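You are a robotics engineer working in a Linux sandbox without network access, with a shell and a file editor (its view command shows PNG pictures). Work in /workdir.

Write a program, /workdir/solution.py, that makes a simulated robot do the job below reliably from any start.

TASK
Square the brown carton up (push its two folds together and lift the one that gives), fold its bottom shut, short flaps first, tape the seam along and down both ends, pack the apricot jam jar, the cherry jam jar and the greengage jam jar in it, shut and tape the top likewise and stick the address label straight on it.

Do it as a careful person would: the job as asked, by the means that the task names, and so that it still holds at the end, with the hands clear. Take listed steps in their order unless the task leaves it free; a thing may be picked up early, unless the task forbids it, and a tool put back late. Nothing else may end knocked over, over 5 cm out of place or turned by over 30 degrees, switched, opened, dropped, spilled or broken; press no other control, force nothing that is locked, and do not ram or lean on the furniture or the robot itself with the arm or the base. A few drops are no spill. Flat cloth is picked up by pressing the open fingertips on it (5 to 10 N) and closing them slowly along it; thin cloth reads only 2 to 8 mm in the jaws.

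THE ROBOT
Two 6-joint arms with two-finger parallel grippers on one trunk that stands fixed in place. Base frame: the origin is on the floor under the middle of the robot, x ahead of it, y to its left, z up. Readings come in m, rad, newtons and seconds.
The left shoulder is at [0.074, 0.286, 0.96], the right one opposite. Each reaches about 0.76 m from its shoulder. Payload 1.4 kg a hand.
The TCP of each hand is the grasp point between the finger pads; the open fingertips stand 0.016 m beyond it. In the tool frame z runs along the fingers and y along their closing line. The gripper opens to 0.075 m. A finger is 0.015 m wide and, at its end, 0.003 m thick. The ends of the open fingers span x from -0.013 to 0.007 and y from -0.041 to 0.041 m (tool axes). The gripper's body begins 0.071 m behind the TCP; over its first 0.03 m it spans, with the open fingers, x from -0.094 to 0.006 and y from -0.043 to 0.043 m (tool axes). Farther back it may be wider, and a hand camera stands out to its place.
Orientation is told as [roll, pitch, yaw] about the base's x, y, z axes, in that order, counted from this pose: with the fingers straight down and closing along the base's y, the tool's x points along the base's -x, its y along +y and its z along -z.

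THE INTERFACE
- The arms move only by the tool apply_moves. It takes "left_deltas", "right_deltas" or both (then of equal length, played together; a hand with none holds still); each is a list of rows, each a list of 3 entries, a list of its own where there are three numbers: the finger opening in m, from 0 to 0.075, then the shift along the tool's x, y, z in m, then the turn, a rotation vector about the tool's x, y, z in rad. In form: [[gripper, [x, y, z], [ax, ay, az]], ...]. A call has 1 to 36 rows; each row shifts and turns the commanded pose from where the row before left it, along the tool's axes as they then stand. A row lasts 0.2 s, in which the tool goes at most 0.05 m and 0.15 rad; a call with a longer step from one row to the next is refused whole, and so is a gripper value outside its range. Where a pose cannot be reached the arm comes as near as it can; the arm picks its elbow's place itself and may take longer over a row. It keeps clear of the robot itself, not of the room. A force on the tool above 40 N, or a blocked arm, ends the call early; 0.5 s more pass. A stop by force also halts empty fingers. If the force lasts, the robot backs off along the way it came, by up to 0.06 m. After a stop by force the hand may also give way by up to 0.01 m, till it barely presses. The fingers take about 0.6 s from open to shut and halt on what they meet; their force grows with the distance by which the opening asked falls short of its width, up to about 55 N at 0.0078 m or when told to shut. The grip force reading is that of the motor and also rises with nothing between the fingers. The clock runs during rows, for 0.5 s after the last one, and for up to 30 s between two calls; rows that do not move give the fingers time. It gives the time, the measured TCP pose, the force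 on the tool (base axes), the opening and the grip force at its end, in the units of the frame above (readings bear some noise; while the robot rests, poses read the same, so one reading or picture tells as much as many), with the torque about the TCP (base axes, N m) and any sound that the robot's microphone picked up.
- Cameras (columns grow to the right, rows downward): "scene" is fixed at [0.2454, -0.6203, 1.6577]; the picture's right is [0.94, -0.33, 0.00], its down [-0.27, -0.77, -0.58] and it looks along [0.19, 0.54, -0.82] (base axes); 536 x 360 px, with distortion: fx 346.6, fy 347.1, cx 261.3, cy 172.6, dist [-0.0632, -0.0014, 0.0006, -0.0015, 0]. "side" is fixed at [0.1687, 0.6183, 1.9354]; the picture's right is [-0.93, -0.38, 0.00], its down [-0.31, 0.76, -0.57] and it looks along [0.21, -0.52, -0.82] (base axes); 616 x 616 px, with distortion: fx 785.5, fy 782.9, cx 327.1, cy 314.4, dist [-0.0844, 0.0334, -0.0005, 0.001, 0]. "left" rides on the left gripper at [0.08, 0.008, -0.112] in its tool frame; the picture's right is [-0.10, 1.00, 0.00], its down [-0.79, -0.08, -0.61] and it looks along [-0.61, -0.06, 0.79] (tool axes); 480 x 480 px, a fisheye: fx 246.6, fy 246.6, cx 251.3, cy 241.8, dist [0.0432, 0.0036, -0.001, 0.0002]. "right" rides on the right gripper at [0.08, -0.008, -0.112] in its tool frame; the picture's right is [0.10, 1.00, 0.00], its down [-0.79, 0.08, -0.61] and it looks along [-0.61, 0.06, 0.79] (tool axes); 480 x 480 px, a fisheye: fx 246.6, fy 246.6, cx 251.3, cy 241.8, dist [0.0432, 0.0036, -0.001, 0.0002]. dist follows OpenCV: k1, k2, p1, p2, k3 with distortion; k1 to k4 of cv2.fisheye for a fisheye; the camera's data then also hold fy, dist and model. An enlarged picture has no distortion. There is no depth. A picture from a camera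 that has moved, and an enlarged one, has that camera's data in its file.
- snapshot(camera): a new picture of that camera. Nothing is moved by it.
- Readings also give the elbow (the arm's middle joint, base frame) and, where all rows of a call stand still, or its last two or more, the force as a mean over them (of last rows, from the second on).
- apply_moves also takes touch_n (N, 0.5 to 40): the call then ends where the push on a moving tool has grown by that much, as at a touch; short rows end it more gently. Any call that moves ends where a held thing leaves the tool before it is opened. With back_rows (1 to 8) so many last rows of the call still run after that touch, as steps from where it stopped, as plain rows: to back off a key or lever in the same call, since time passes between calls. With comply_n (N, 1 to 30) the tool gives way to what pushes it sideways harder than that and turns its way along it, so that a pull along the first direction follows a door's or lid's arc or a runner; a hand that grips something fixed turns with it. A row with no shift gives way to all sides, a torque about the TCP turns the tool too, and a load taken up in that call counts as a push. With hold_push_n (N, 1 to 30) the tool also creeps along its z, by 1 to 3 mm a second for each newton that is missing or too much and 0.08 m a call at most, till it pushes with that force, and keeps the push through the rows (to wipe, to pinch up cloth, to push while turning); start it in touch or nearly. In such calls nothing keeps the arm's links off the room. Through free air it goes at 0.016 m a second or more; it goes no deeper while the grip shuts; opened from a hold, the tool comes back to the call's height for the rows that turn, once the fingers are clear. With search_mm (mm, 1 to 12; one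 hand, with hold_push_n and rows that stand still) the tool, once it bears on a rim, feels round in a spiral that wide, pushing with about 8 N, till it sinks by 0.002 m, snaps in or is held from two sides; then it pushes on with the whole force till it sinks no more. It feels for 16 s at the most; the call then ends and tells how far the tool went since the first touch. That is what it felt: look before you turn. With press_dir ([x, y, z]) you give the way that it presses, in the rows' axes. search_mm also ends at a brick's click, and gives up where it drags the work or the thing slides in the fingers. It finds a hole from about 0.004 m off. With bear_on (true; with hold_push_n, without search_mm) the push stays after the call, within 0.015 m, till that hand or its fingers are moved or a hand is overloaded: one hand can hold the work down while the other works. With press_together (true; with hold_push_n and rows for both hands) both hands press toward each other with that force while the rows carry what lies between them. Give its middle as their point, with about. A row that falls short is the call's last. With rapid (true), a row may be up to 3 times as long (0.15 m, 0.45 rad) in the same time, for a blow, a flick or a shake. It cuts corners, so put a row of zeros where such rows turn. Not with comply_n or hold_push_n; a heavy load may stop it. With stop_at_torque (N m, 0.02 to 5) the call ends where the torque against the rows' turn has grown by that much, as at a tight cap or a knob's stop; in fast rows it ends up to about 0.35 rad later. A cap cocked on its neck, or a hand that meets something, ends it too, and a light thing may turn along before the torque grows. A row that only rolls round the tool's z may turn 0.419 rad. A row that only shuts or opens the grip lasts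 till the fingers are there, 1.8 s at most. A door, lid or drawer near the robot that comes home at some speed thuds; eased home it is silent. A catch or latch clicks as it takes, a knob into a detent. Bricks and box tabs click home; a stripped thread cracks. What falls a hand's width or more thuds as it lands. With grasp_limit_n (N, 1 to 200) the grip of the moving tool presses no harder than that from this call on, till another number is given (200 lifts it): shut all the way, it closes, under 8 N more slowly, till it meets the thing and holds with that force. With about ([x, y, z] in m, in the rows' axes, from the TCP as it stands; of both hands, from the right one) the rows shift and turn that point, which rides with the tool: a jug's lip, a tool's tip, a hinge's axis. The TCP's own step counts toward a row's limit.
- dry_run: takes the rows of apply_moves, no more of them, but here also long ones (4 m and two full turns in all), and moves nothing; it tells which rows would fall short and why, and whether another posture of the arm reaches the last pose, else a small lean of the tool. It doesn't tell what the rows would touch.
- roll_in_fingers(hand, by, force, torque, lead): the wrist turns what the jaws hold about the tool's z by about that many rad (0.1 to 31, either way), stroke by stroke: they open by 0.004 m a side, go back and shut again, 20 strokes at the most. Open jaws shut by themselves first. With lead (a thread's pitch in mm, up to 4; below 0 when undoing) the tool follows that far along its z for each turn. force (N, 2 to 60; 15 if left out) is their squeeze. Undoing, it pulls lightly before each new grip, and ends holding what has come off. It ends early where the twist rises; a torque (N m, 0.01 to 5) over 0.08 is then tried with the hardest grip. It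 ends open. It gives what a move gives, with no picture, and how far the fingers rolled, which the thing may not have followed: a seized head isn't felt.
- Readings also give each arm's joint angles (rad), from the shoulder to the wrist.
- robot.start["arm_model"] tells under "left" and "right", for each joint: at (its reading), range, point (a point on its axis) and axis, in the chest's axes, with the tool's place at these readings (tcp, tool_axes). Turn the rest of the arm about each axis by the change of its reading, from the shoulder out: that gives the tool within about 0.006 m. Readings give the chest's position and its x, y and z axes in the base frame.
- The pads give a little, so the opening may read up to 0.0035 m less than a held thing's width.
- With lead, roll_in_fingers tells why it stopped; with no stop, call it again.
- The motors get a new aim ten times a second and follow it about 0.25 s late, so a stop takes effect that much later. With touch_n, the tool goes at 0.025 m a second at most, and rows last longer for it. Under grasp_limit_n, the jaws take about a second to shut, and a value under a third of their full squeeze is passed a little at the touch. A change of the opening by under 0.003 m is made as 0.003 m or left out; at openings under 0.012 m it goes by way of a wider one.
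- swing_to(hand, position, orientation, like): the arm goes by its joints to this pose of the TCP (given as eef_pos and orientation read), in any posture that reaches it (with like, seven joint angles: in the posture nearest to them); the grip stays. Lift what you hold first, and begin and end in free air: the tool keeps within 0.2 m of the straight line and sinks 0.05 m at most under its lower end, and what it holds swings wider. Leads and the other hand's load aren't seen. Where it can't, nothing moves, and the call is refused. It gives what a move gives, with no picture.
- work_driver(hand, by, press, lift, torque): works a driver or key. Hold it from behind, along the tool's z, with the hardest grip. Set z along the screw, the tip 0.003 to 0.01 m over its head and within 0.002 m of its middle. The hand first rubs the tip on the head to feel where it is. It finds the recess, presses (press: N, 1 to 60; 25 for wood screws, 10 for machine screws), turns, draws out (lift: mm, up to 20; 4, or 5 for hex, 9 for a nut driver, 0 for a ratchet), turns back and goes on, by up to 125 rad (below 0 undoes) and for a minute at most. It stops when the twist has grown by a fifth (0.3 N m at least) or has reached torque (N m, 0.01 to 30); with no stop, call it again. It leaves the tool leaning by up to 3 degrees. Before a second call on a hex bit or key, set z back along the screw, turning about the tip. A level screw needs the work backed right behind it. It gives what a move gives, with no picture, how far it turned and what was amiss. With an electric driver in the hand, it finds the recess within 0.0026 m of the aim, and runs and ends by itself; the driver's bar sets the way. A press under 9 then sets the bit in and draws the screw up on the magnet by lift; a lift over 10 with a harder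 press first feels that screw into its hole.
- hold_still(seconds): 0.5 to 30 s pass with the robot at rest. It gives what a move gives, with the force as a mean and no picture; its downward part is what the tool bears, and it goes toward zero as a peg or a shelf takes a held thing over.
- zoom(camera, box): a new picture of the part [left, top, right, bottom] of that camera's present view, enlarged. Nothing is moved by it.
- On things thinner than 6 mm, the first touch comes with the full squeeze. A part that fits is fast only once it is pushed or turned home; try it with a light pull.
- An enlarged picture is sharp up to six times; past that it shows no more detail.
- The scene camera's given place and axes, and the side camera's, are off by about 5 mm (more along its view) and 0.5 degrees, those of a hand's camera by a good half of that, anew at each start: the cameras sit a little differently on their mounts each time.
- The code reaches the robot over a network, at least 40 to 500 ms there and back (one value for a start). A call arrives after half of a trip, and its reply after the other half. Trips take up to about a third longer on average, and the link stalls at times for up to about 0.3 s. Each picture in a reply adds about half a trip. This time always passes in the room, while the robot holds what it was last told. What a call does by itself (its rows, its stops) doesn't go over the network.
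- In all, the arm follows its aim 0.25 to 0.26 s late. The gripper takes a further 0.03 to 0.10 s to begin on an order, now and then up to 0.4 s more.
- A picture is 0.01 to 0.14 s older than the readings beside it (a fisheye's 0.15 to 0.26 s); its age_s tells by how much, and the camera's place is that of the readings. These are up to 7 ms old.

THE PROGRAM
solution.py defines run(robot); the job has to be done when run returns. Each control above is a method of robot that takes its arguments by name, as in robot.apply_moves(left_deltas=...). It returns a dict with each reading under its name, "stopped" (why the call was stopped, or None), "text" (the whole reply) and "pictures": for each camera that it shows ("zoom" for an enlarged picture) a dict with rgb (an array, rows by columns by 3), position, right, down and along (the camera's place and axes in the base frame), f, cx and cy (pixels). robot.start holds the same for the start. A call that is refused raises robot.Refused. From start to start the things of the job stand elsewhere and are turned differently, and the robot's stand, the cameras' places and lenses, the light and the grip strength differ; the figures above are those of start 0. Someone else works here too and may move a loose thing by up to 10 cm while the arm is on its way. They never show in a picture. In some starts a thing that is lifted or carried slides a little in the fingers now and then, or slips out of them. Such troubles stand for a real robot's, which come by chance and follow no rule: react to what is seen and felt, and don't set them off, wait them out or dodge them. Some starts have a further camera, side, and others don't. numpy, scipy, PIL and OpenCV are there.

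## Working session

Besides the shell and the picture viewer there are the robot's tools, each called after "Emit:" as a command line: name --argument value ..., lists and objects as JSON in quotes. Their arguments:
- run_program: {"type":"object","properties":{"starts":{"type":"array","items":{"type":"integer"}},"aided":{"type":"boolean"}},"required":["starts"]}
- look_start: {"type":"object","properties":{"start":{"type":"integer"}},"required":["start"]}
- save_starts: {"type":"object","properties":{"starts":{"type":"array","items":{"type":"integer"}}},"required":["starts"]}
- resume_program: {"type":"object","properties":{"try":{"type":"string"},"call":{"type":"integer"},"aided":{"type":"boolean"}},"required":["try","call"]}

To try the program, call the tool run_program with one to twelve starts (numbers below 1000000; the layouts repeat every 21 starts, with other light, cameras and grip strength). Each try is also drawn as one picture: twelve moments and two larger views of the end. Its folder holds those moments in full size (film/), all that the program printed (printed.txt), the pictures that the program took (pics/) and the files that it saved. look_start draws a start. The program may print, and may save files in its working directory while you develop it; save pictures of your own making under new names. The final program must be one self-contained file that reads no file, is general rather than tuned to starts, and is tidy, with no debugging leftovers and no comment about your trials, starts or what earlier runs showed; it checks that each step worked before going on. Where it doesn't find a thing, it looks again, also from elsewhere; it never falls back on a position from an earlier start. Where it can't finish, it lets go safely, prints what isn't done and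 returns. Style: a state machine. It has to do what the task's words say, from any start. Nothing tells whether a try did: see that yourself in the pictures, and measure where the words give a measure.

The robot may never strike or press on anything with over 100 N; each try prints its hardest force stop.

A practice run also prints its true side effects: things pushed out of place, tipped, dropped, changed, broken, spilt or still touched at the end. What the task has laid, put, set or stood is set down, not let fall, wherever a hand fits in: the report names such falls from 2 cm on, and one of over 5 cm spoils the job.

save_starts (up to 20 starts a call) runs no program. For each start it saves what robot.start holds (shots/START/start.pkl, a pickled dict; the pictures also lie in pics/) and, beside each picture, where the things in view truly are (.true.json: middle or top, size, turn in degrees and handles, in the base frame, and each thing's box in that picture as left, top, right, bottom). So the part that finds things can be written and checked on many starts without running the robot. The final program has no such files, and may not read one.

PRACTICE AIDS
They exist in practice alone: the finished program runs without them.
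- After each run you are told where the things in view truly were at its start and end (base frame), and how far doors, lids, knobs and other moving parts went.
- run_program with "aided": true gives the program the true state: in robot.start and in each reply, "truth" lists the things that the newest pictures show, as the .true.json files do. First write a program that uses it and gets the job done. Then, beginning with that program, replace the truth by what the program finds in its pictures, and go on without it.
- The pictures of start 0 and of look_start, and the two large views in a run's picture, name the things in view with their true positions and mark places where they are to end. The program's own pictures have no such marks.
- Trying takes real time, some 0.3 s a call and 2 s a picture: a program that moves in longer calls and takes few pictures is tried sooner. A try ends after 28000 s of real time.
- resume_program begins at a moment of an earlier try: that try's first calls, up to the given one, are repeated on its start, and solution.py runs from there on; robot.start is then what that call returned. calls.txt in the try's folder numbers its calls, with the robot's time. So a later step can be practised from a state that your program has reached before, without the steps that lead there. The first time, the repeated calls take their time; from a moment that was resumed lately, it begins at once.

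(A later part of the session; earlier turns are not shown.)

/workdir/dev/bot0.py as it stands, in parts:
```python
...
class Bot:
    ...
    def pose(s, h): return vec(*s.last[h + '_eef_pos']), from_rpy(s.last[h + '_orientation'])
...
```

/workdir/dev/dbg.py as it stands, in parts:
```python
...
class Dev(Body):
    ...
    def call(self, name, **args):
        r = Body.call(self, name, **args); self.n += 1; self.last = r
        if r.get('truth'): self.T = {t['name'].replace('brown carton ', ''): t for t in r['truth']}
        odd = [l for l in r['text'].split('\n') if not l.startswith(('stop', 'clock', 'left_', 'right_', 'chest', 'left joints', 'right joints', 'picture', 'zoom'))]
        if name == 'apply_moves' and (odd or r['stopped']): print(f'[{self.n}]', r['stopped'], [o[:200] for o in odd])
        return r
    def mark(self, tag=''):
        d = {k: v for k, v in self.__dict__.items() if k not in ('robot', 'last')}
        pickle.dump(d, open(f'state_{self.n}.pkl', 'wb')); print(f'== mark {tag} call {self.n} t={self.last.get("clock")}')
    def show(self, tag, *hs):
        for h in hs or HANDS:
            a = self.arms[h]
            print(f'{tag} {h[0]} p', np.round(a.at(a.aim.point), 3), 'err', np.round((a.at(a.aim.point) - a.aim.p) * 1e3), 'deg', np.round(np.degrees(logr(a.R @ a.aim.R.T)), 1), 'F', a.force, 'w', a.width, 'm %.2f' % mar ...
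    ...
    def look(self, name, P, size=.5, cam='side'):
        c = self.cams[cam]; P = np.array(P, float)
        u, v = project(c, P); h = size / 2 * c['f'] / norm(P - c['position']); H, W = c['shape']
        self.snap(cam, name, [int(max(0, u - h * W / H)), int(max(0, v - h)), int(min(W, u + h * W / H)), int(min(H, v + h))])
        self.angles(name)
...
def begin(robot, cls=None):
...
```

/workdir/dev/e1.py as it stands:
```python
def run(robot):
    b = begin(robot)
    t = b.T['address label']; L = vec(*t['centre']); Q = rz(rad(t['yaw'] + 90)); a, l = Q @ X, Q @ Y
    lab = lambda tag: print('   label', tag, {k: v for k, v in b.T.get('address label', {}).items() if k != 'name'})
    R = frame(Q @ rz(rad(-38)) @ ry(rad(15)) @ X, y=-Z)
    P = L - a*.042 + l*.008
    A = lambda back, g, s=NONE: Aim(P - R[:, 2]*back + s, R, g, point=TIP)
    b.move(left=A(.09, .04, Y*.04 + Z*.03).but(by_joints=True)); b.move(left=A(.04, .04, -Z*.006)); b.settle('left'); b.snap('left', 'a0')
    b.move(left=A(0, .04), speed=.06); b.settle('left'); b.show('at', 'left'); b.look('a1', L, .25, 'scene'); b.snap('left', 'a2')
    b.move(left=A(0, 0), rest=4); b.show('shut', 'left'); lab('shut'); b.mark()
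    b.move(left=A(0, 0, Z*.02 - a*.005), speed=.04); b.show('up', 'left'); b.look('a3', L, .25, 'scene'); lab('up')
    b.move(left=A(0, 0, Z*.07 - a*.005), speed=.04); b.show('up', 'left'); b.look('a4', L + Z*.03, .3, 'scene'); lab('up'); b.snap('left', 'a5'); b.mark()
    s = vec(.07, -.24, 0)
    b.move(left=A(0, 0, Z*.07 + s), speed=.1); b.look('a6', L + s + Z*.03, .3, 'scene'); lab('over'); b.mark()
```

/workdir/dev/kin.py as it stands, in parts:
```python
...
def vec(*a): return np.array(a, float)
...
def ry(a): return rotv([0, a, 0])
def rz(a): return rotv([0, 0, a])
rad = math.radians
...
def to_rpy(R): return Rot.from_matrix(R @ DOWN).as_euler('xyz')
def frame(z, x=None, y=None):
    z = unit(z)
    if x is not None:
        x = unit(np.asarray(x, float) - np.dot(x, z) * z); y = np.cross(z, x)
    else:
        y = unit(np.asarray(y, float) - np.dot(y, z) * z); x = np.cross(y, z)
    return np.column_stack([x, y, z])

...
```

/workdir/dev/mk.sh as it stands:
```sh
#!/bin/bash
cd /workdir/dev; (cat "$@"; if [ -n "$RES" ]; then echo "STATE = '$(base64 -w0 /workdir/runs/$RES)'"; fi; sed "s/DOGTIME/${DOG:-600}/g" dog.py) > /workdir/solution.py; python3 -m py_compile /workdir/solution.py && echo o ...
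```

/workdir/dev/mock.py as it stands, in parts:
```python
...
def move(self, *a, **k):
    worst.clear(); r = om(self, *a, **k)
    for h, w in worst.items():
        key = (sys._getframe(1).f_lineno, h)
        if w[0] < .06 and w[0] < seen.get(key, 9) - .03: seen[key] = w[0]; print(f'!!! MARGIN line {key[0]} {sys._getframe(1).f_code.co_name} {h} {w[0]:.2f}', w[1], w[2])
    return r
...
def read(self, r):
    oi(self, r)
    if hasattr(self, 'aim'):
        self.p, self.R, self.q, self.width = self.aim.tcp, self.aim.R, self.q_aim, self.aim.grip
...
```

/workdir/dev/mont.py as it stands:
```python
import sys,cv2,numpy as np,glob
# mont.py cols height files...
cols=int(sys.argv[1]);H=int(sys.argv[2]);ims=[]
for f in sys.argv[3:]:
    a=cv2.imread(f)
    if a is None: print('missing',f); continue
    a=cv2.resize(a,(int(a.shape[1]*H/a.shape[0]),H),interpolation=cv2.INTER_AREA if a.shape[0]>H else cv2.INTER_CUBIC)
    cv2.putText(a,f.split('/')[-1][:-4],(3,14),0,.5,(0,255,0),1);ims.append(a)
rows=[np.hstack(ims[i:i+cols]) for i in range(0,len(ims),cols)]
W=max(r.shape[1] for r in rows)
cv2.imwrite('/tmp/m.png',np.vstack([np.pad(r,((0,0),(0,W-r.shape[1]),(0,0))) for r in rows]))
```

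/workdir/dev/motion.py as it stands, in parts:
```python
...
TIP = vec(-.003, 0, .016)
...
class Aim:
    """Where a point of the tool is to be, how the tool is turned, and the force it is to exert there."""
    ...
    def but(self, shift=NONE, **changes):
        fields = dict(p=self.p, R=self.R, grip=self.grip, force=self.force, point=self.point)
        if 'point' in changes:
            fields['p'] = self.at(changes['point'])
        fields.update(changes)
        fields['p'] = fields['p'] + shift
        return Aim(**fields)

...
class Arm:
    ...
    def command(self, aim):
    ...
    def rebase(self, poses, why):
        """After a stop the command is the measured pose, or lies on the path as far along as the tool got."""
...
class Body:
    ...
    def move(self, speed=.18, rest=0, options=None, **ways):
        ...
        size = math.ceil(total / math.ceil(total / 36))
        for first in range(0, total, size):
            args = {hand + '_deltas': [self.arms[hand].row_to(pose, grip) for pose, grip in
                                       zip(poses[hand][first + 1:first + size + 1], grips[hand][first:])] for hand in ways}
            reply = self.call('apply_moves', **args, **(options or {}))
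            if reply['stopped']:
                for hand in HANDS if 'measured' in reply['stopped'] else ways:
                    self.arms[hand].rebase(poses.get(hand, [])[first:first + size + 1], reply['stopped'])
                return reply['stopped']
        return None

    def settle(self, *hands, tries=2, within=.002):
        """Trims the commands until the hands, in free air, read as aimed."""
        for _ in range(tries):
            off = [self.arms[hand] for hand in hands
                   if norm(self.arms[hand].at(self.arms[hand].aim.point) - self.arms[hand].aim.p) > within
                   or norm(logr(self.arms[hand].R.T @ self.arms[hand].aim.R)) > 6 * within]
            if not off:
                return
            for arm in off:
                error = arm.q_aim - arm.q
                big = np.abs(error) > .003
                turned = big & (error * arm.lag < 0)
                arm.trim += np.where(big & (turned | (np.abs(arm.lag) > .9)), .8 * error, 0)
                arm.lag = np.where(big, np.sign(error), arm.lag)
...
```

Emit:
run_program --starts '[0]' --aided true

```text
start 0: the program ran to its end; ended at 24 s after 18 calls; force stops 0; side effects: none; picture: runs/059_start0/film.png
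truly, at the start (base frame, m): brown carton middle [0.526, 0.044, 0.742], turned -85.0 degrees; apricot jam jar middle [0.411, -0.336, 0.782], turned -78.0 degrees; brown carton inside top [0.484, 0.04, 0.819], turned -85.0 degrees; cherry jam jar middle [0.433, -0.443, 0.782], turned -78.0 degrees; greengage jam jar middle [0.505, -0.372, 0.782], turned -78.0 degrees; address label middle [0.41, 0.26, 0.815], turned -100.0 degrees; brown carton left bottom flap middle [0.441, 0.066, 0.749], turned to 0.0 degrees (shut 90.0, open 0.0); brown carton front bottom flap middle [0.44, 0.036, 0.742], turned to 0.0 degrees (shut 90.0, open 0.0); label feeder middle [0.436, 0.255, 0.777], turned -100.0 degrees; jam board middle [0.461, -0.381, 0.746], turned -78.0 degrees; brown carton back bottom flap middle [0.454, -0.113, 0.751], turned to 0.0 degrees (shut 90.0, open 0.0); brown carton left wall middle [0.523, 0.074, 0.749], turned to 2.0 degrees (shut 90.0, open 0.0); brown carton right bottom flap middle [0.46, -0.143, 0.744], turned to -0.0 degrees (shut 90.0, open 0.0); brown carton back wall middle [0.54, -0.106, 0.751], turned to 178.0 degrees (shut 90.0, open 0.0); brown carton left top flap middle [0.605, 0.081, 0.749], turned to 0.0 degrees (shut 90.0, open 0.0); brown carton front top flap middle [0.612, 0.052, 0.742], turned to 0.0 degrees (shut 90.0, open 0.0)
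truly, at the end (base frame, m): brown carton middle [0.526, 0.044, 0.742], turned -85.0 degrees; apricot jam jar middle [0.411, -0.336, 0.782], turned -78.0 degrees; brown carton inside top [0.484, 0.04, 0.819], turned -85.0 degrees; cherry jam jar middle [0.433, -0.443, 0.782], turned -78.0 degrees; greengage jam jar middle [0.505, -0.372, 0.782], turned -78.0 degrees; address label middle [0.41, 0.26, 0.815], turned -100.0 degrees; brown carton left bottom flap middle [0.441, 0.066, 0.749], turned to 0.0 degrees (shut 90.0, open 0.0); brown carton front bottom flap middle [0.44, 0.036, 0.742], turned to 0.0 degrees (shut 90.0, open 0.0); brown carton left wall middle [0.523, 0.074, 0.749], turned to 2.0 degrees (shut 90.0, open 0.0); brown carton back bottom flap middle [0.454, -0.113, 0.751], turned to 0.0 degrees (shut 90.0, open 0.0); brown carton right bottom flap middle [0.46, -0.143, 0.744], turned to -0.0 degrees (shut 90.0, open 0.0); label feeder middle [0.436, 0.255, 0.777], turned -100.0 degrees; brown carton back wall middle [0.54, -0.106, 0.751], turned to 178.0 degrees (shut 90.0, open 0.0); brown carton left top flap middle [0.605, 0.081, 0.749], turned to 0.0 degrees (shut 90.0, open 0.0); brown carton front top flap middle [0.612, 0.052, 0.742], turned to 0.0 degrees (shut 90.0, open 0.0); brown carton back top flap middle [0.626, -0.098, 0.751], turned to 0.2 degrees (shut 90.0, open 0.0)
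truly, parts that move: brown carton left bottom flap turns from 90 (shut) to 0 (open) degrees: 0 at the start, 0 to 0 on the way, 0 at the end; brown carton front bottom flap turns from 90 (shut) to 0 (open) degrees: 0 at the start, 0 to 0 on the way, 0 at the end; brown carton back bottom flap turns from 90 (shut) to 0 (open) degrees: 0 at the start, 0 to 0 on the way, 0 at the end; brown carton left wall turns from 90 (shut) to 0 (open) degrees: 2 at the start, 2 to 2 on the way, 2 at the end; brown carton right bottom flap turns from 90 (shut) to 0 (open) degrees: -0 at the start, -0 to -0 on the way, -0 at the end; brown carton back wall turns from 90 (shut) to 0 (open) degrees: 178 at the start, 178 to 178 on the way, 178 at the end; brown carton left top flap turns from 90 (shut) to 0 (open) degrees: 0 at the start, 0 to 0 on the way, 0 at the end; brown carton front top flap turns from 90 (shut) to 0 (open) degrees: 0 at the start, 0 to 0 on the way, 0 at the end
[2] None ["left hand out of reach, approached as far as the arm can: row 3 (row 3: the arm would meet the robot's body; short by 0.029 m and 0.0 rad)"]
at l p [0.379 0.275 0.831] err [ 9. -1. 16.] deg [-1.2 -4.3 -1.8] F [ 0.2 -4.2  6.5] w 0.0391 m 0.29
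a1 A bbf=0.0 bw=178.0 fbf=0.0 ftf=0.0 lbf=0.0 ltf=0.0 lw=2.0 rbf=-0.0 [0.526, 0.044, 0.742] -85.0 0
shut l p [0.386 0.285 0.815] err [16.  9.  0.] deg [ 4.1 -3.7  0.9] F [-0.2 -0.7  0.5] w 0.0 m 0.29
   label shut {'centre': [0.41, 0.26, 0.815], 'size': [0.076, 0.114, 0.0], 'yaw': -100.0, 'tilt': 0, 'foot_top_z': [0.814, 0.816]}
== mark  call 11 t=15.0
up l p [0.375 0.282 0.827] err [10.  6. -8.] deg [ 3.6 -1.5  0.4] F [ 0.2  0.1 -2.4] w 0.0 m 0.28
a3 A bbf=0.0 bw=178.0 fbf=0.0 ftf=0.0 lbf=0.0 ltf=0.0 lw=2.0 [0.526, 0.044, 0.742] -85.0 0
   label up {'centre': [0.41, 0.26, 0.815], 'size': [0.076, 0.114, 0.0], 'yaw': -100.0, 'tilt': 0, 'foot_top_z': [0.814, 0.816]}
up l p [0.389 0.29  0.875] err [ 24.  14. -10.] deg [ 4.9 -3.5  0.2] F [ 0.1 -0.7 -1.1] w 0.0 m 0.28
a4 A bbf=0.0 fbf=0.0 ftf=0.0 lbf=0.0 ltf=0.0 lw=2.0 [0.526, 0.044, 0.742] -85.0 0
   label up {'centre': [0.41, 0.26, 0.815], 'size': [0.076, 0.114, 0.0], 'yaw': -100.0, 'tilt': 0, 'foot_top_z': [0.814, 0.816]}
== mark  call 16 t=None
a6 A bbf=0.0 btf=0.2 bw=178.0 fbf=0.0 ftf=0.0 lbf=0.0 ltf=0.0 lw=2.0 rbf=-0.0 [0.526, 0.044, 0.742] -85.0 0
   label over {'centre': [0.41, 0.26, 0.815], 'size': [0.076, 0.114, 0.0], 'yaw': -100.0, 'tilt': 0, 'foot_top_z': [0.814, 0.816]}
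== mark  call 18 t=None
wall 41 s
```

```bash
cd /workdir/runs/059_start0; python3 ../../dev/mont.py 4 400 a0.png a1.png a2.png a3.png a4.png a5.png a6.png
```

```text
(no output)
```

View /tmp/m.png

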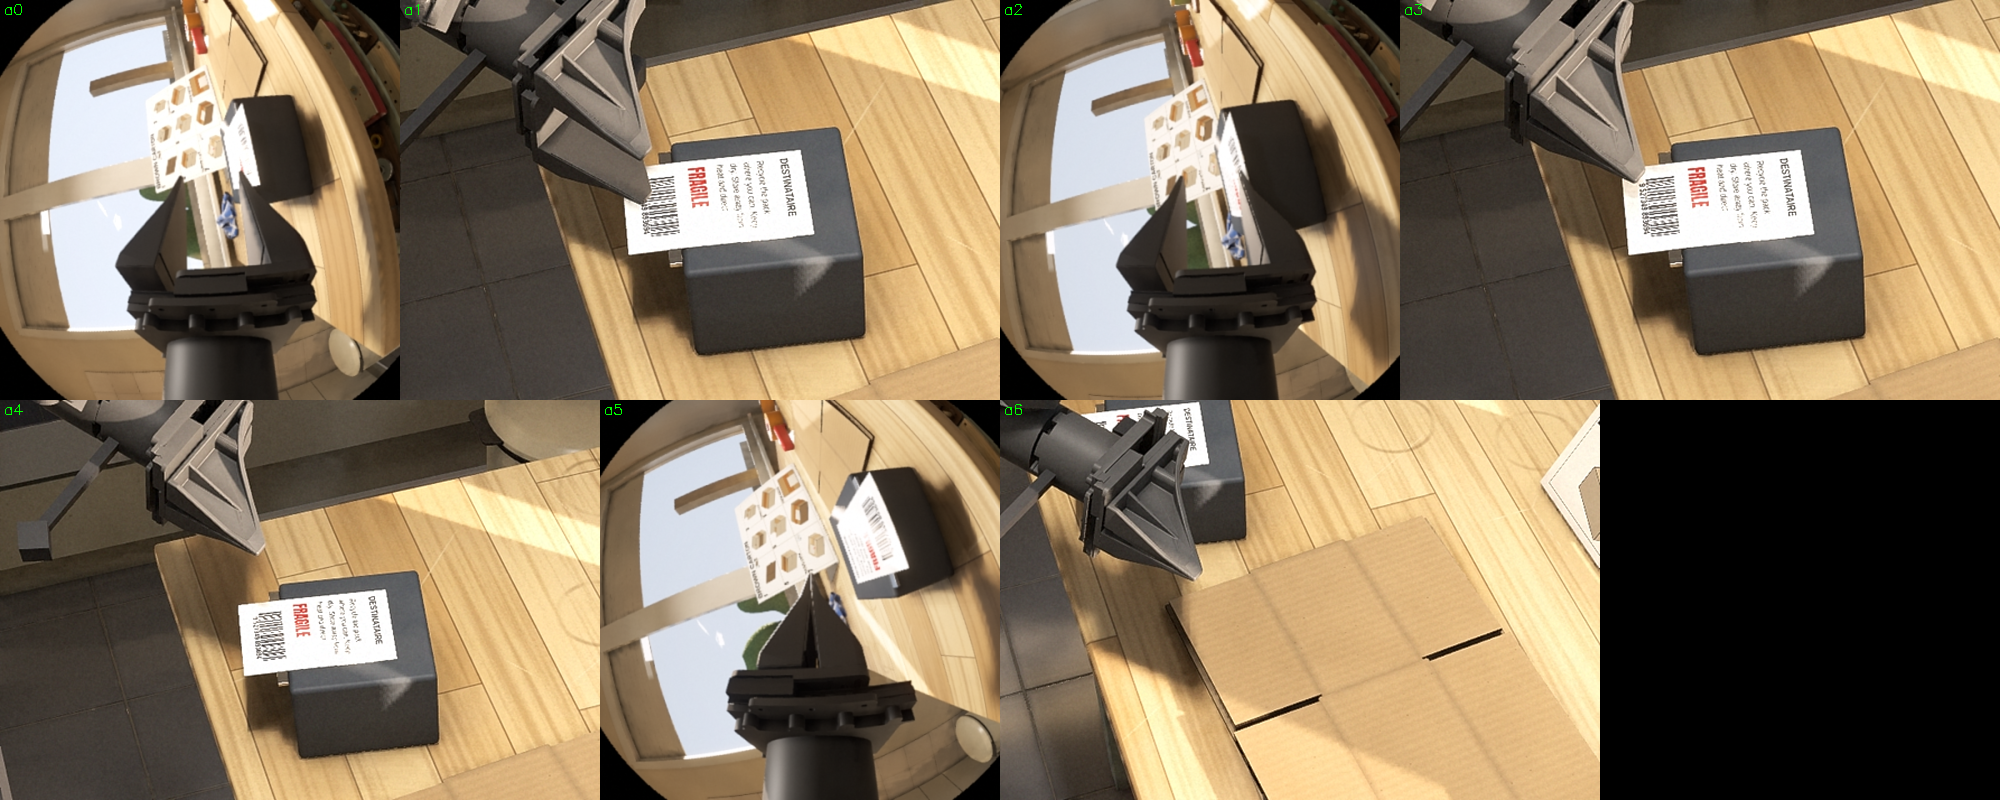

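```bash
cd /workdir/dev
python3 - <<'EOF'
import json,glob
for s in range(20):
    T={}
    for f in glob.glob(f'/workdir/shots/{s}/pics/*.true.json'):
        for t in json.load(open(f))['things']: T[t['name']]=t
    g=lambda n:(T[n]['centre'][:2],T[n]['yaw']) if n in T else None
    print(s,'carton',g('brown carton'),'label',g('address label'),'board',g('jam board'),[g(n+' jam jar')[0] if g(n+' jam jar') else None for n in('apricot','cherry','greengage')], [n for n in T if 'carton' not in n and 'jam' not in n and 'label' not in n])
EOF
python3 - <<'EOF'
s=open('/workdir/dev/motion.py').read()
s=s.replace("""                return reply['stopped']
        return None
""","""                return reply['stopped']
            if 'out of reach' in reply['text']:
                for hand in ways:
                    if hand + ' hand out of reach' in reply['text']:
                        self.arms[hand].rebase([], 'measured')
                return 'out of reach'
        return None

    def swing(self, hand, aim):
        \"\"\"Goes by the joints through free air; this also puts the command on a known pose.\"\"\"
        arm = self.arms[hand]
        arm.trim = np.zeros(6)
        p, R = arm.command(aim.but(grip=arm.aim.grip))
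        self.call('swing_to', hand=hand, position=p.tolist(), orientation=to_rpy(R).tolist())
        arm.sent = (p, R)
""")
open('/workdir/dev/motion.py','w').write(s)
s=open('/workdir/dev/e1.py').read()
s=s.replace("rz(rad(-38)) @ ry(rad(15))","rz(rad(-30)) @ ry(rad(30))")
s=s.replace("b.move(left=A(.09, .04, Y*.04 + Z*.03).but(by_joints=True)); b.move(left=A(.04, .04, -Z*.006))","b.move(left=b.left.aim.but(grip=.04)); b.swing('left', A(.06, .04, Y*.04 + Z*.03)); b.show('swung', 'left'); b.move(left=A(.03, .04, -Z*.015))")
open('/workdir/dev/e1.py','w').write(s)
EOF
DOG=200 ./mk.sh kin.py motion.py dbg.py e1.py; timeout 60 python3 mock.py | grep -E "MARGIN|time|Error"
```

```text
0 carton ([0.526, 0.044], -85.0) label ([0.41, 0.26], -100.0) board ([0.461, -0.381], -78.0) [[0.411, -0.336], [0.433, -0.443], [0.505, -0.372]] []
1 carton ([0.502, 0.131], -94.0) label ([0.413, 0.355], -121.0) board ([0.443, -0.257], 177.0) [[0.5, -0.219], [0.39, -0.214], [0.441, -0.302]] []
2 carton ([0.51, 0.142], -65.0) label ([0.426, 0.375], -92.0) board ([0.488, -0.277], -88.0) [[0.446, -0.224], [0.45, -0.333], [0.533, -0.276]] []
3 carton ([0.45, 0.075], -90.0) label ([0.348, 0.296], -113.0) board ([0.387, -0.351], -89.0) [[0.346, -0.297], [0.348, -0.407], [0.432, -0.351]] []
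4 carton ([0.5, 0.125], -90.0) label ([0.424, 0.35], -90.0) board ([0.467, -0.287], -80.0) [[0.418, -0.24], [0.437, -0.348], [0.511, -0.279]] []
5 carton None label ([0.376, 0.398], -95.0) board ([0.464, -0.262], -136.0) [[0.476, -0.195], [0.397, -0.271], [0.495, -0.295]] []
6 carton ([0.536, 0.085], -91.0) label ([0.405, 0.274], -93.0) board ([0.438, -0.347], -87.0) [[0.395, -0.294], [0.4, -0.404], [0.483, -0.345]] []
7 carton ([0.407, 0.108], -77.0) label ([0.359, 0.315], -83.0) board ([0.395, -0.353], -87.0) [[0.352, -0.3], [0.359, -0.41], [0.44, -0.35]] []
8 carton ([0.455, 0.186], -99.0) label ([0.402, 0.434], -117.0) board ([0.365, -0.279], 95.0) [[0.41, -0.33], [0.4, -0.221], [0.32, -0.283]] []
9 carton ([0.491, 0.081], -99.0) label ([0.438, 0.297], -93.0) board ([0.463, -0.37], 40.0) [[0.447, -0.436], [0.531, -0.365], [0.434, -0.336]] []
10 carton None label ([0.469, 0.368], -121.0) board ([0.501, -0.303], -80.0) [[0.452, -0.256], [0.471, -0.364], [0.545, -0.295]] []
11 carton ([0.415, 0.065], -86.0) label ([0.373, 0.281], -97.0) board ([0.396, -0.354], -112.0) [[0.379, -0.288], [0.338, -0.39], [0.438, -0.371]] []
12 carton None label ([0.385, 0.296], -104.0) board ([0.464, -0.356], 51.0) [[0.46, -0.424], [0.53, -0.339], [0.429, -0.328]] []
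13 carton None label ([0.401, 0.263], -105.0) board ([0.458, -0.416], -172.0) [[0.507, -0.369], [0.398, -0.384], [0.464, -0.461]] ['red tape gun']
14 carton ([0.437, 0.052], -88.0) label ([0.385, 0.27], -76.0) board ([0.401, -0.411], -79.0) [[0.351, -0.364], [0.372, -0.472], [0.445, -0.402]] ['red tape gun']
15 carton ([0.494, 0.157], -94.0) label ([0.325, 0.376], -91.0) board ([0.388, -0.301], -87.0) [[0.346, -0.248], [0.351, -0.358], [0.433, -0.299]] ['red tape gun']
16 carton ([0.461, 0.055], -97.0) label ([0.42, 0.284], -73.0) board ([0.438, -0.376], 99.0) [[0.486, -0.424], [0.469, -0.315], [0.394, -0.383]] []
17 carton ([0.485, 0.154], -79.0) label ([0.383, 0.398], -88.0) board ([0.424, -0.309], -92.0) [[0.386, -0.253], [0.382, -0.362], [0.469, -0.311]] []
18 carton None label ([0.397, 0.244], -66.0) board ([0.444, -0.38], -91.0) [[0.405, -0.324], [0.403, -0.434], [0.489, -0.381]] []
19 carton ([0.491, 0.055], -90.0) label ([0.337, 0.248], -97.0) board ([0.382, -0.427], -94.0) [[0.346, -0.369], [0.338, -0.479], [0.427, -0.43]] []
ok
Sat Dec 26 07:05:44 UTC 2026
sim time 12.5
```

Emit:
run_program --starts '[0]' --aided true

```text
start 0: the program ran to its end; ended at 20 s after 17 calls; force stops 0; side effects: parcel label is still touched; picture: runs/060_start0/film.png
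truly, at the start (base frame, m): brown carton middle [0.526, 0.044, 0.742], turned -85.0 degrees; apricot jam jar middle [0.411, -0.336, 0.782], turned -78.0 degrees; brown carton inside top [0.484, 0.04, 0.819], turned -85.0 degrees; cherry jam jar middle [0.433, -0.443, 0.782], turned -78.0 degrees; greengage jam jar middle [0.505, -0.372, 0.782], turned -78.0 degrees; address label middle [0.41, 0.26, 0.815], turned -100.0 degrees; brown carton left bottom flap middle [0.441, 0.066, 0.749], turned to 0.0 degrees (shut 90.0, open 0.0); brown carton front bottom flap middle [0.44, 0.036, 0.742], turned to 0.0 degrees (shut 90.0, open 0.0); label feeder middle [0.436, 0.255, 0.777], turned -100.0 degrees; jam board middle [0.461, -0.381, 0.746], turned -78.0 degrees; brown carton back bottom flap middle [0.454, -0.113, 0.751], turned to 0.0 degrees (shut 90.0, open 0.0); brown carton left wall middle [0.523, 0.074, 0.749], turned to 2.0 degrees (shut 90.0, open 0.0); brown carton right bottom flap middle [0.46, -0.143, 0.744], turned to -0.0 degrees (shut 90.0, open 0.0); brown carton back wall middle [0.54, -0.106, 0.751], turned to 178.0 degrees (shut 90.0, open 0.0); brown carton left top flap middle [0.605, 0.081, 0.749], turned to 0.0 degrees (shut 90.0, open 0.0); brown carton front top flap middle [0.612, 0.052, 0.742], turned to 0.0 degrees (shut 90.0, open 0.0)
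truly, at the end (base frame, m): brown carton middle [0.526, 0.044, 0.742], turned -85.0 degrees; apricot jam jar middle [0.411, -0.336, 0.782], turned -78.0 degrees; brown carton inside top [0.484, 0.04, 0.819], turned -85.0 degrees; cherry jam jar middle [0.433, -0.443, 0.782], turned -78.0 degrees; greengage jam jar middle [0.505, -0.372, 0.782], turned -78.0 degrees; address label middle [0.47, 0.025, 0.856], turned -107.0 degrees; brown carton left bottom flap middle [0.441, 0.066, 0.749], turned to 0.0 degrees (shut 90.0, open 0.0); brown carton front bottom flap middle [0.44, 0.036, 0.742], turned to 0.0 degrees (shut 90.0, open 0.0); brown carton left wall middle [0.523, 0.074, 0.749], turned to 2.0 degrees (shut 90.0, open 0.0); brown carton back bottom flap middle [0.454, -0.113, 0.751], turned to 0.0 degrees (shut 90.0, open 0.0); brown carton left top flap middle [0.605, 0.081, 0.749], turned to 0.0 degrees (shut 90.0, open 0.0); brown carton back wall middle [0.54, -0.106, 0.751], turned to 178.0 degrees (shut 90.0, open 0.0); label feeder middle [0.436, 0.255, 0.777], turned -100.0 degrees; brown carton front top flap middle [0.612, 0.052, 0.742], turned to 0.0 degrees (shut 90.0, open 0.0); brown carton right bottom flap middle [0.46, -0.143, 0.744], turned to -0.0 degrees (shut 90.0, open 0.0); brown carton back top flap middle [0.626, -0.098, 0.751], turned to 0.2 degrees (shut 90.0, open 0.0)
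truly, parts that move: brown carton left bottom flap turns from 90 (shut) to 0 (open) degrees: 0 at the start, 0 to 0 on the way, 0 at the end; brown carton front bottom flap turns from 90 (shut) to 0 (open) degrees: 0 at the start, 0 to 0 on the way, 0 at the end; brown carton back bottom flap turns from 90 (shut) to 0 (open) degrees: 0 at the start, 0 to 0 on the way, 0 at the end; brown carton left wall turns from 90 (shut) to 0 (open) degrees: 2 at the start, 2 to 2 on the way, 2 at the end; brown carton right bottom flap turns from 90 (shut) to 0 (open) degrees: -0 at the start, -0 to -0 on the way, -0 at the end; brown carton back wall turns from 90 (shut) to 0 (open) degrees: 178 at the start, 178 to 178 on the way, 178 at the end; brown carton left top flap turns from 90 (shut) to 0 (open) degrees: 0 at the start, 0 to 0 on the way, 0 at the end; brown carton front top flap turns from 90 (shut) to 0 (open) degrees: 0 at the start, 0 to 0 on the way, 0 at the end
swung l p [0.326 0.349 0.87 ] err [-4.  1. -5.] deg [-0.1  2.7  0.9] F [ 0.8  1.6 -0.5] w 0.04 m 0.49
at l p [0.369 0.276 0.814] err [-1.  1. -1.] deg [-0.4  0.2 -0.2] F [-2.2  0.5  0.9] w 0.04 m 0.38
a1 A bbf=0.0 bw=178.0 fbf=0.0 ftf=0.0 lbf=0.0 ltf=0.0 lw=2.0 rbf=-0.0 [0.526, 0.044, 0.742] -85.0 0
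shut l p [0.375 0.277 0.824] err [5. 2. 9.] deg [-2.8 -0.7  0.5] F [-2.1  2.5  4.6] w 0.0003 m 0.38
   label shut {'centre': [0.413, 0.256, 0.827], 'size': [0.076, 0.114, 0.0], 'yaw': -105.0, 'tilt': 10, 'foot_top_z': [0.815, 0.839]}
== mark  call 10 t=11.1
up l p [0.365 0.275 0.839] err [-0. -1.  4.] deg [-0.8 -0.5 -0.3] F [ 0.8 -0.3 -1.9] w 0.0003 m 0.38
a3 A bbf=0.0 bw=178.0 fbf=0.0 ftf=0.0 lbf=0.0 ltf=0.0 lw=2.0 [0.526, 0.044, 0.742] -85.0 0
   label up {'centre': [0.401, 0.253, 0.834], 'size': [0.076, 0.114, 0.0], 'yaw': -107.0, 'tilt': 17, 'foot_top_z': [0.815, 0.854]}
up l p [0.366 0.277 0.889] err [1. 1. 4.] deg [-0.5 -0.9 -0.3] F [ 0.8 -0.7 -2. ] w 0.0003 m 0.43
a4 A bbf=0.0 fbf=0.0 ftf=0.0 lbf=0.0 ltf=0.0 lw=2.0 [0.526, 0.044, 0.742] -85.0 0
   label up {'centre': [0.395, 0.262, 0.863], 'size': [0.076, 0.114, 0.0], 'yaw': -107.0, 'tilt': 41, 'foot_top_z': [0.823, 0.904]}
== mark  call 15 t=None
a6 A bbf=0.0 btf=0.2 bw=178.0 fbf=0.0 ftf=0.0 lbf=0.0 ltf=0.0 lw=2.0 rbf=-0.0 [0.526, 0.044, 0.742] -85.0 0
   label over {'centre': [0.469, 0.025, 0.856], 'size': [0.076, 0.114, 0.0], 'yaw': -107.0, 'tilt': 44, 'foot_top_z': [0.813, 0.899]}
== mark  call 17 t=None
wall 40 s
```

```bash
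cd /workdir/runs/060_start0; python3 ../../dev/mont.py 4 400 a0.png a1.png a2.png a3.png a4.png a5.png a6.png
```

```text
(no output)
```

View /tmp/m.png

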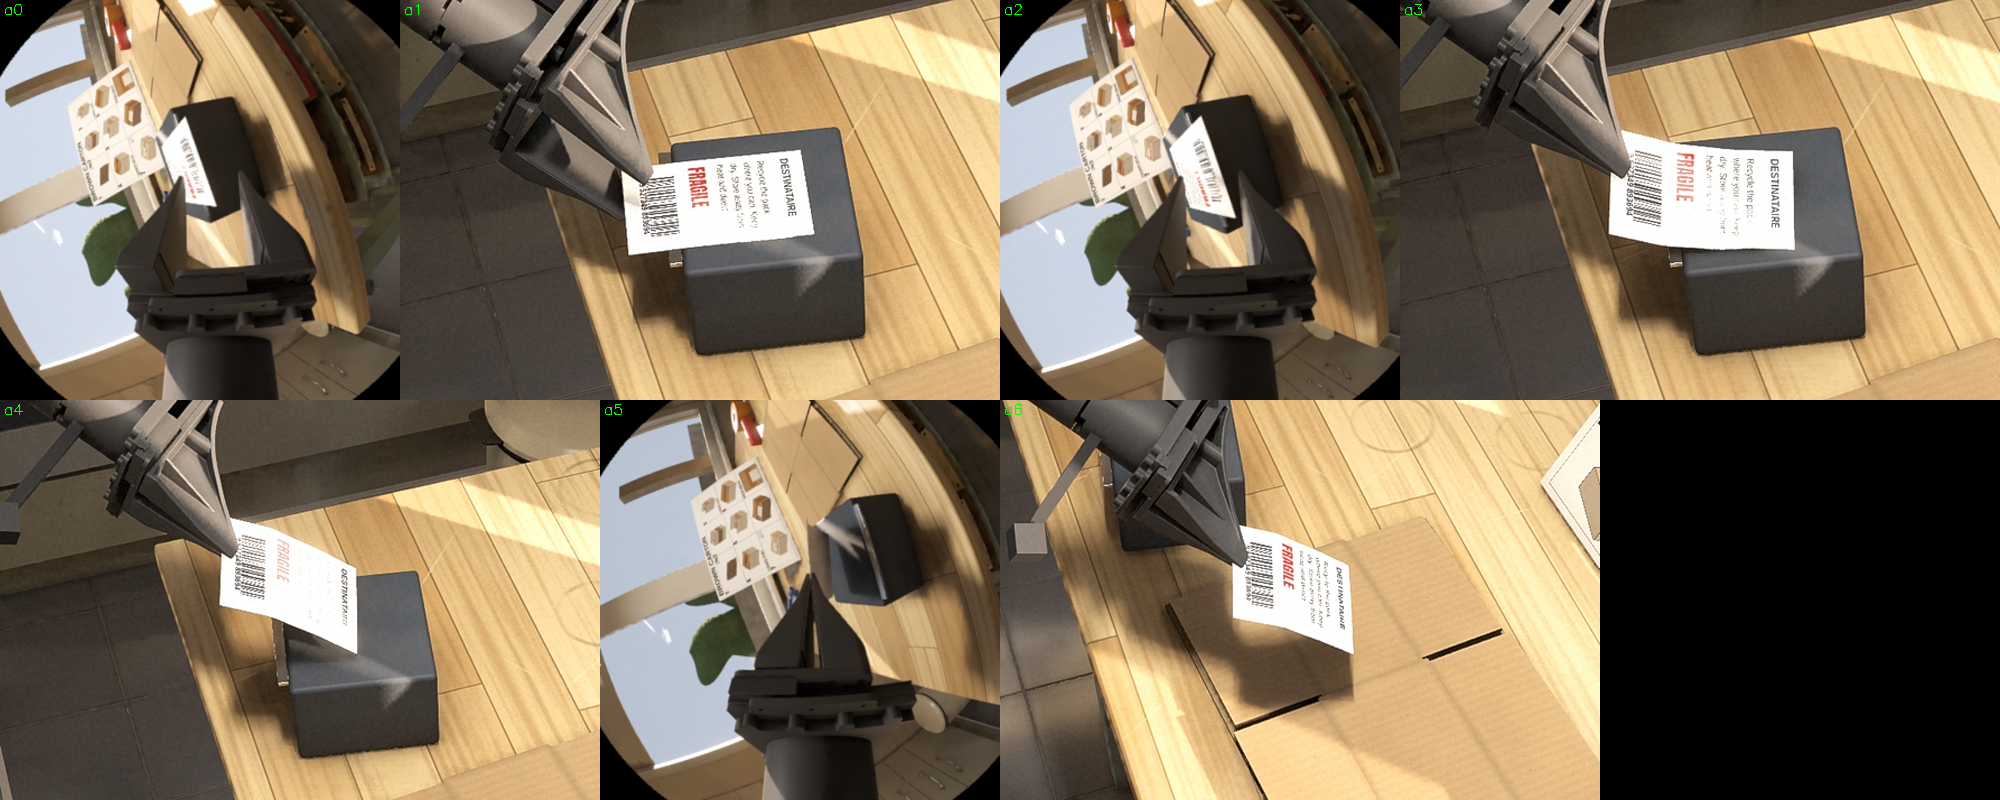

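```bash
cd /workdir/dev
cat > e1.py <<'EOF'
def run(robot):
    b = begin(robot)
    lab = lambda tag: print('   label', tag, {k: v for k, v in b.T.get('address label', {}).items() if k not in ('name', 'size')})
    Q = rz(rad(-10)); a, l = Q @ X, Q @ Y
    R = lambda t: Q @ ry(rad(t)) @ rz(rad(-28)) @ frame(X, y=-Z)
    P = vec(.47, .06, .752)
    A = lambda s, z, g=0, t=38: Aim(P + a*s + Z*z, R(t), g, point=TIP)
    for i, (s, z) in enumerate([(0, .12), (0, .07), (0, .04), (-.005, .02), (-.01, .005)]):
        b.move(left=A(s, z), speed=.06); b.settle('left'); b.look(f'a{i}', P + a*.03, .25, 'scene'); lab(z); b.show('', 'left')
    b.mark()
    b.move(left=A(-.01, .01, .012), rest=3); b.look('a5', P + a*.03, .25, 'scene'); lab('open'); b.mark()
    b.move(left=b.left.aim.but(-a*.03 + Z*.01), speed=.04); b.look('a6', P + a*.03, .25, 'scene'); lab('back')
    b.move(left=b.left.aim.but(-a*.03 + Z*.06), speed=.06); b.look('a7', P + a*.03, .25, 'scene'); lab('up'); b.mark()
EOF
RES=060_start0/state_17.pkl DOG=200 ./mk.sh kin.py motion.py dbg.py e1.py; timeout 60 python3 mock.py | grep -E "MARGIN|time|Error"
```

```text
ok
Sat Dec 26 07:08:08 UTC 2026
sim time 13.6
```

Emit:
resume_program --try "060_start0" --call 17 --aided true

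```text
start 0: the program ran to its end; ended at 46 s after 25 calls; force stops 0; side effects: none; picture: runs/061_start0/film.png
truly, at the start (base frame, m): brown carton middle [0.526, 0.044, 0.742], turned -85.0 degrees; apricot jam jar middle [0.411, -0.336, 0.782], turned -78.0 degrees; brown carton inside top [0.484, 0.04, 0.819], turned -85.0 degrees; cherry jam jar middle [0.433, -0.443, 0.782], turned -78.0 degrees; greengage jam jar middle [0.505, -0.372, 0.782], turned -78.0 degrees; address label middle [0.41, 0.26, 0.815], turned -100.0 degrees; brown carton left bottom flap middle [0.441, 0.066, 0.749], turned to 0.0 degrees (shut 90.0, open 0.0); brown carton front bottom flap middle [0.44, 0.036, 0.742], turned to 0.0 degrees (shut 90.0, open 0.0); label feeder middle [0.436, 0.255, 0.777], turned -100.0 degrees; jam board middle [0.461, -0.381, 0.746], turned -78.0 degrees; brown carton back bottom flap middle [0.454, -0.113, 0.751], turned to 0.0 degrees (shut 90.0, open 0.0); brown carton left wall middle [0.523, 0.074, 0.749], turned to 2.0 degrees (shut 90.0, open 0.0); brown carton right bottom flap middle [0.46, -0.143, 0.744], turned to -0.0 degrees (shut 90.0, open 0.0); brown carton back wall middle [0.54, -0.106, 0.751], turned to 178.0 degrees (shut 90.0, open 0.0); brown carton left top flap middle [0.605, 0.081, 0.749], turned to 0.0 degrees (shut 90.0, open 0.0); brown carton front top flap middle [0.612, 0.052, 0.742], turned to 0.0 degrees (shut 90.0, open 0.0)
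truly, at the end (base frame, m): brown carton middle [0.513, 0.049, 0.742], turned -84.0 degrees; apricot jam jar middle [0.411, -0.336, 0.782], turned -78.0 degrees; brown carton inside top [0.471, 0.045, 0.819], turned -84.0 degrees; cherry jam jar middle [0.433, -0.443, 0.782], turned -78.0 degrees; greengage jam jar middle [0.505, -0.372, 0.782], turned -78.0 degrees; address label middle [0.442, 0.038, 0.752], turned -104.0 degrees; brown carton left bottom flap middle [0.428, 0.07, 0.748], turned to 0.4 degrees (shut 90.0, open 0.0); brown carton front bottom flap middle [0.427, 0.04, 0.742], turned to -0.0 degrees (shut 90.0, open 0.0); brown carton left wall middle [0.51, 0.079, 0.748], turned to 2.0 degrees (shut 90.0, open 0.0); label feeder middle [0.432, 0.259, 0.777], turned -105.0 degrees; brown carton back bottom flap middle [0.444, -0.109, 0.751], turned to 0.0 degrees (shut 90.0, open 0.0); brown carton left top flap middle [0.592, 0.089, 0.748], turned to 0.0 degrees (shut 90.0, open 0.0); brown carton right bottom flap middle [0.451, -0.139, 0.744], turned to -0.0 degrees (shut 90.0, open 0.0); brown carton front top flap middle [0.599, 0.059, 0.742], turned to 0.0 degrees (shut 90.0, open 0.0); brown carton back wall middle [0.53, -0.099, 0.751], turned to 178.0 degrees (shut 90.0, open 0.0); brown carton back top flap middle [0.616, -0.09, 0.751], turned to 0.5 degrees (shut 90.0, open 0.0)
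truly, parts that move: brown carton left bottom flap turns from 90 (shut) to 0 (open) degrees: 0 at the start, 0 to 0.4 on the way, 0.4 at the end; brown carton front bottom flap turns from 90 (shut) to 0 (open) degrees: 0 at the start, 0 to 0 on the way, -0 at the end; brown carton back bottom flap turns from 90 (shut) to 0 (open) degrees: 0 at the start, 0 to 0 on the way, 0 at the end; brown carton left wall turns from 90 (shut) to 0 (open) degrees: 2 at the start, 2 to 2 on the way, 2 at the end; brown carton right bottom flap turns from 90 (shut) to 0 (open) degrees: -0 at the start, -0 to -0 on the way, -0 at the end; brown carton back wall turns from 90 (shut) to 0 (open) degrees: 178 at the start, 178 to 178 on the way, 178 at the end; brown carton left top flap turns from 90 (shut) to 0 (open) degrees: 0 at the start, 0 to 0 on the way, 0 at the end; brown carton front top flap turns from 90 (shut) to 0 (open) degrees: 0 at the start, 0 to 0 on the way, 0 at the end
a0 A bbf=0.0 btf=0.2 bw=178.0 fbf=0.0 ftf=0.0 lbf=0.0 ltf=0.0 lw=2.0 rbf=-0.0 [0.526, 0.044, 0.742] -85.0 0
   label 0.12 {'centre': [0.496, 0.045, 0.843], 'yaw': -102.0, 'tilt': 49, 'foot_top_z': [0.801, 0.884]}
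 l p [0.474 0.06  0.875] err [ 4. -0.  3.] deg [-0.3 -0.5  0.1] F [ 0.1  0.1 -0.5] w 0.0003 m 0.40
a1 A bbf=0.0 btf=0.2 bw=178.0 fbf=-0.0 ftf=0.0 lbf=0.0 ltf=0.0 lw=2.0 rbf=-0.0 [0.526, 0.044, 0.742] -85.0 0
   label 0.07 {'centre': [0.495, 0.048, 0.792], 'yaw': -102.0, 'tilt': 48, 'foot_top_z': [0.751, 0.833]}
 l p [0.47  0.061 0.823] err [0. 1. 1.] deg [ 0.1 -0.3  0.1] F [ 1.1 -0.1 -1.7] w 0.0003 m 0.40
a2 A bbf=0.0 btf=0.2 bw=178.0 fbf=-0.0 ftf=0.0 lbf=0.0 ltf=0.0 lw=2.0 rbf=-0.0 [0.526, 0.044, 0.742] -85.0 0
   label 0.04 {'centre': [0.506, 0.041, 0.779], 'yaw': -102.0, 'tilt': 29, 'foot_top_z': [0.751, 0.807]}
 l p [0.472 0.059 0.796] err [ 2. -1.  4.] deg [-0.4 -0.7  0.1] F [ 1.7 -1.6  2.6] w 0.0003 m 0.40
a3 A bbf=0.0 btf=0.2 bw=178.0 fbf=-0.0 ftf=0.0 lbf=0.0 ltf=0.0 lw=2.0 rbf=-0.0 [0.526, 0.044, 0.742] -85.0 0
   label 0.02 {'centre': [0.508, 0.034, 0.777], 'yaw': -104.0, 'tilt': 26, 'foot_top_z': [0.752, 0.803]}
 l p [0.474 0.053 0.79 ] err [ 8. -8. 18.] deg [-0.2 -5.3 -1.6] F [-8.7 -4.  18.1] w 0.0003 m 0.40
a4 A bbf=0.0 btf=0.2 bw=178.0 fbf=-0.0 ftf=0.0 lbf=0.0 ltf=0.0 lw=2.0 rbf=-0.0 [0.526, 0.044, 0.742] -85.0 0
   label 0.005 {'centre': [0.509, 0.032, 0.779], 'yaw': -104.0, 'tilt': 29, 'foot_top_z': [0.752, 0.805]}
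 l p [0.473 0.052 0.785] err [13. -9. 28.] deg [-1.  -7.8 -1.5] F [-14.7  -0.1  31.6] w 0.0003 m 0.40
== mark  call 36 t=None
a5 A bbf=0.0 btf=0.2 bw=178.0 fbf=-0.0 ftf=0.0 lbf=0.0 ltf=0.0 lw=2.0 rbf=-0.0 [0.526, 0.044, 0.742] -85.0 0
   label open {'centre': [0.508, 0.033, 0.775], 'yaw': -103.0, 'tilt': 24, 'foot_top_z': [0.752, 0.799]}
== mark  call 38 t=None
a6 A bbf=0.0 btf=0.2 bw=178.0 fbf=-0.0 ftf=0.0 lbf=0.0 ltf=0.0 lw=2.0 rbf=-0.0 [0.526, 0.044, 0.742] -85.0 0
   label back {'centre': [0.483, 0.028, 0.774], 'yaw': -105.0, 'tilt': 22, 'foot_top_z': [0.751, 0.797]}
a7 A bbf=0.0 btf=0.5 bw=178.0 fbf=-0.0 ftf=0.0 lbf=0.4 ltf=0.0 lw=2.0 rbf=-0.0 [0.513, 0.049, 0.742] -84.0 0
   label up {'centre': [0.442, 0.038, 0.752], 'yaw': -104.0, 'tilt': 3, 'foot_top_z': [0.749, 0.755]}
== mark  call 42 t=None
wall 77 s
```

```bash
cd /workdir/runs/061_start0; python3 ../../dev/mont.py 4 330 a0.png a1.png a2.png a3.png a4.png a5.png a6.png a7.png
```

```text
(no output)
```

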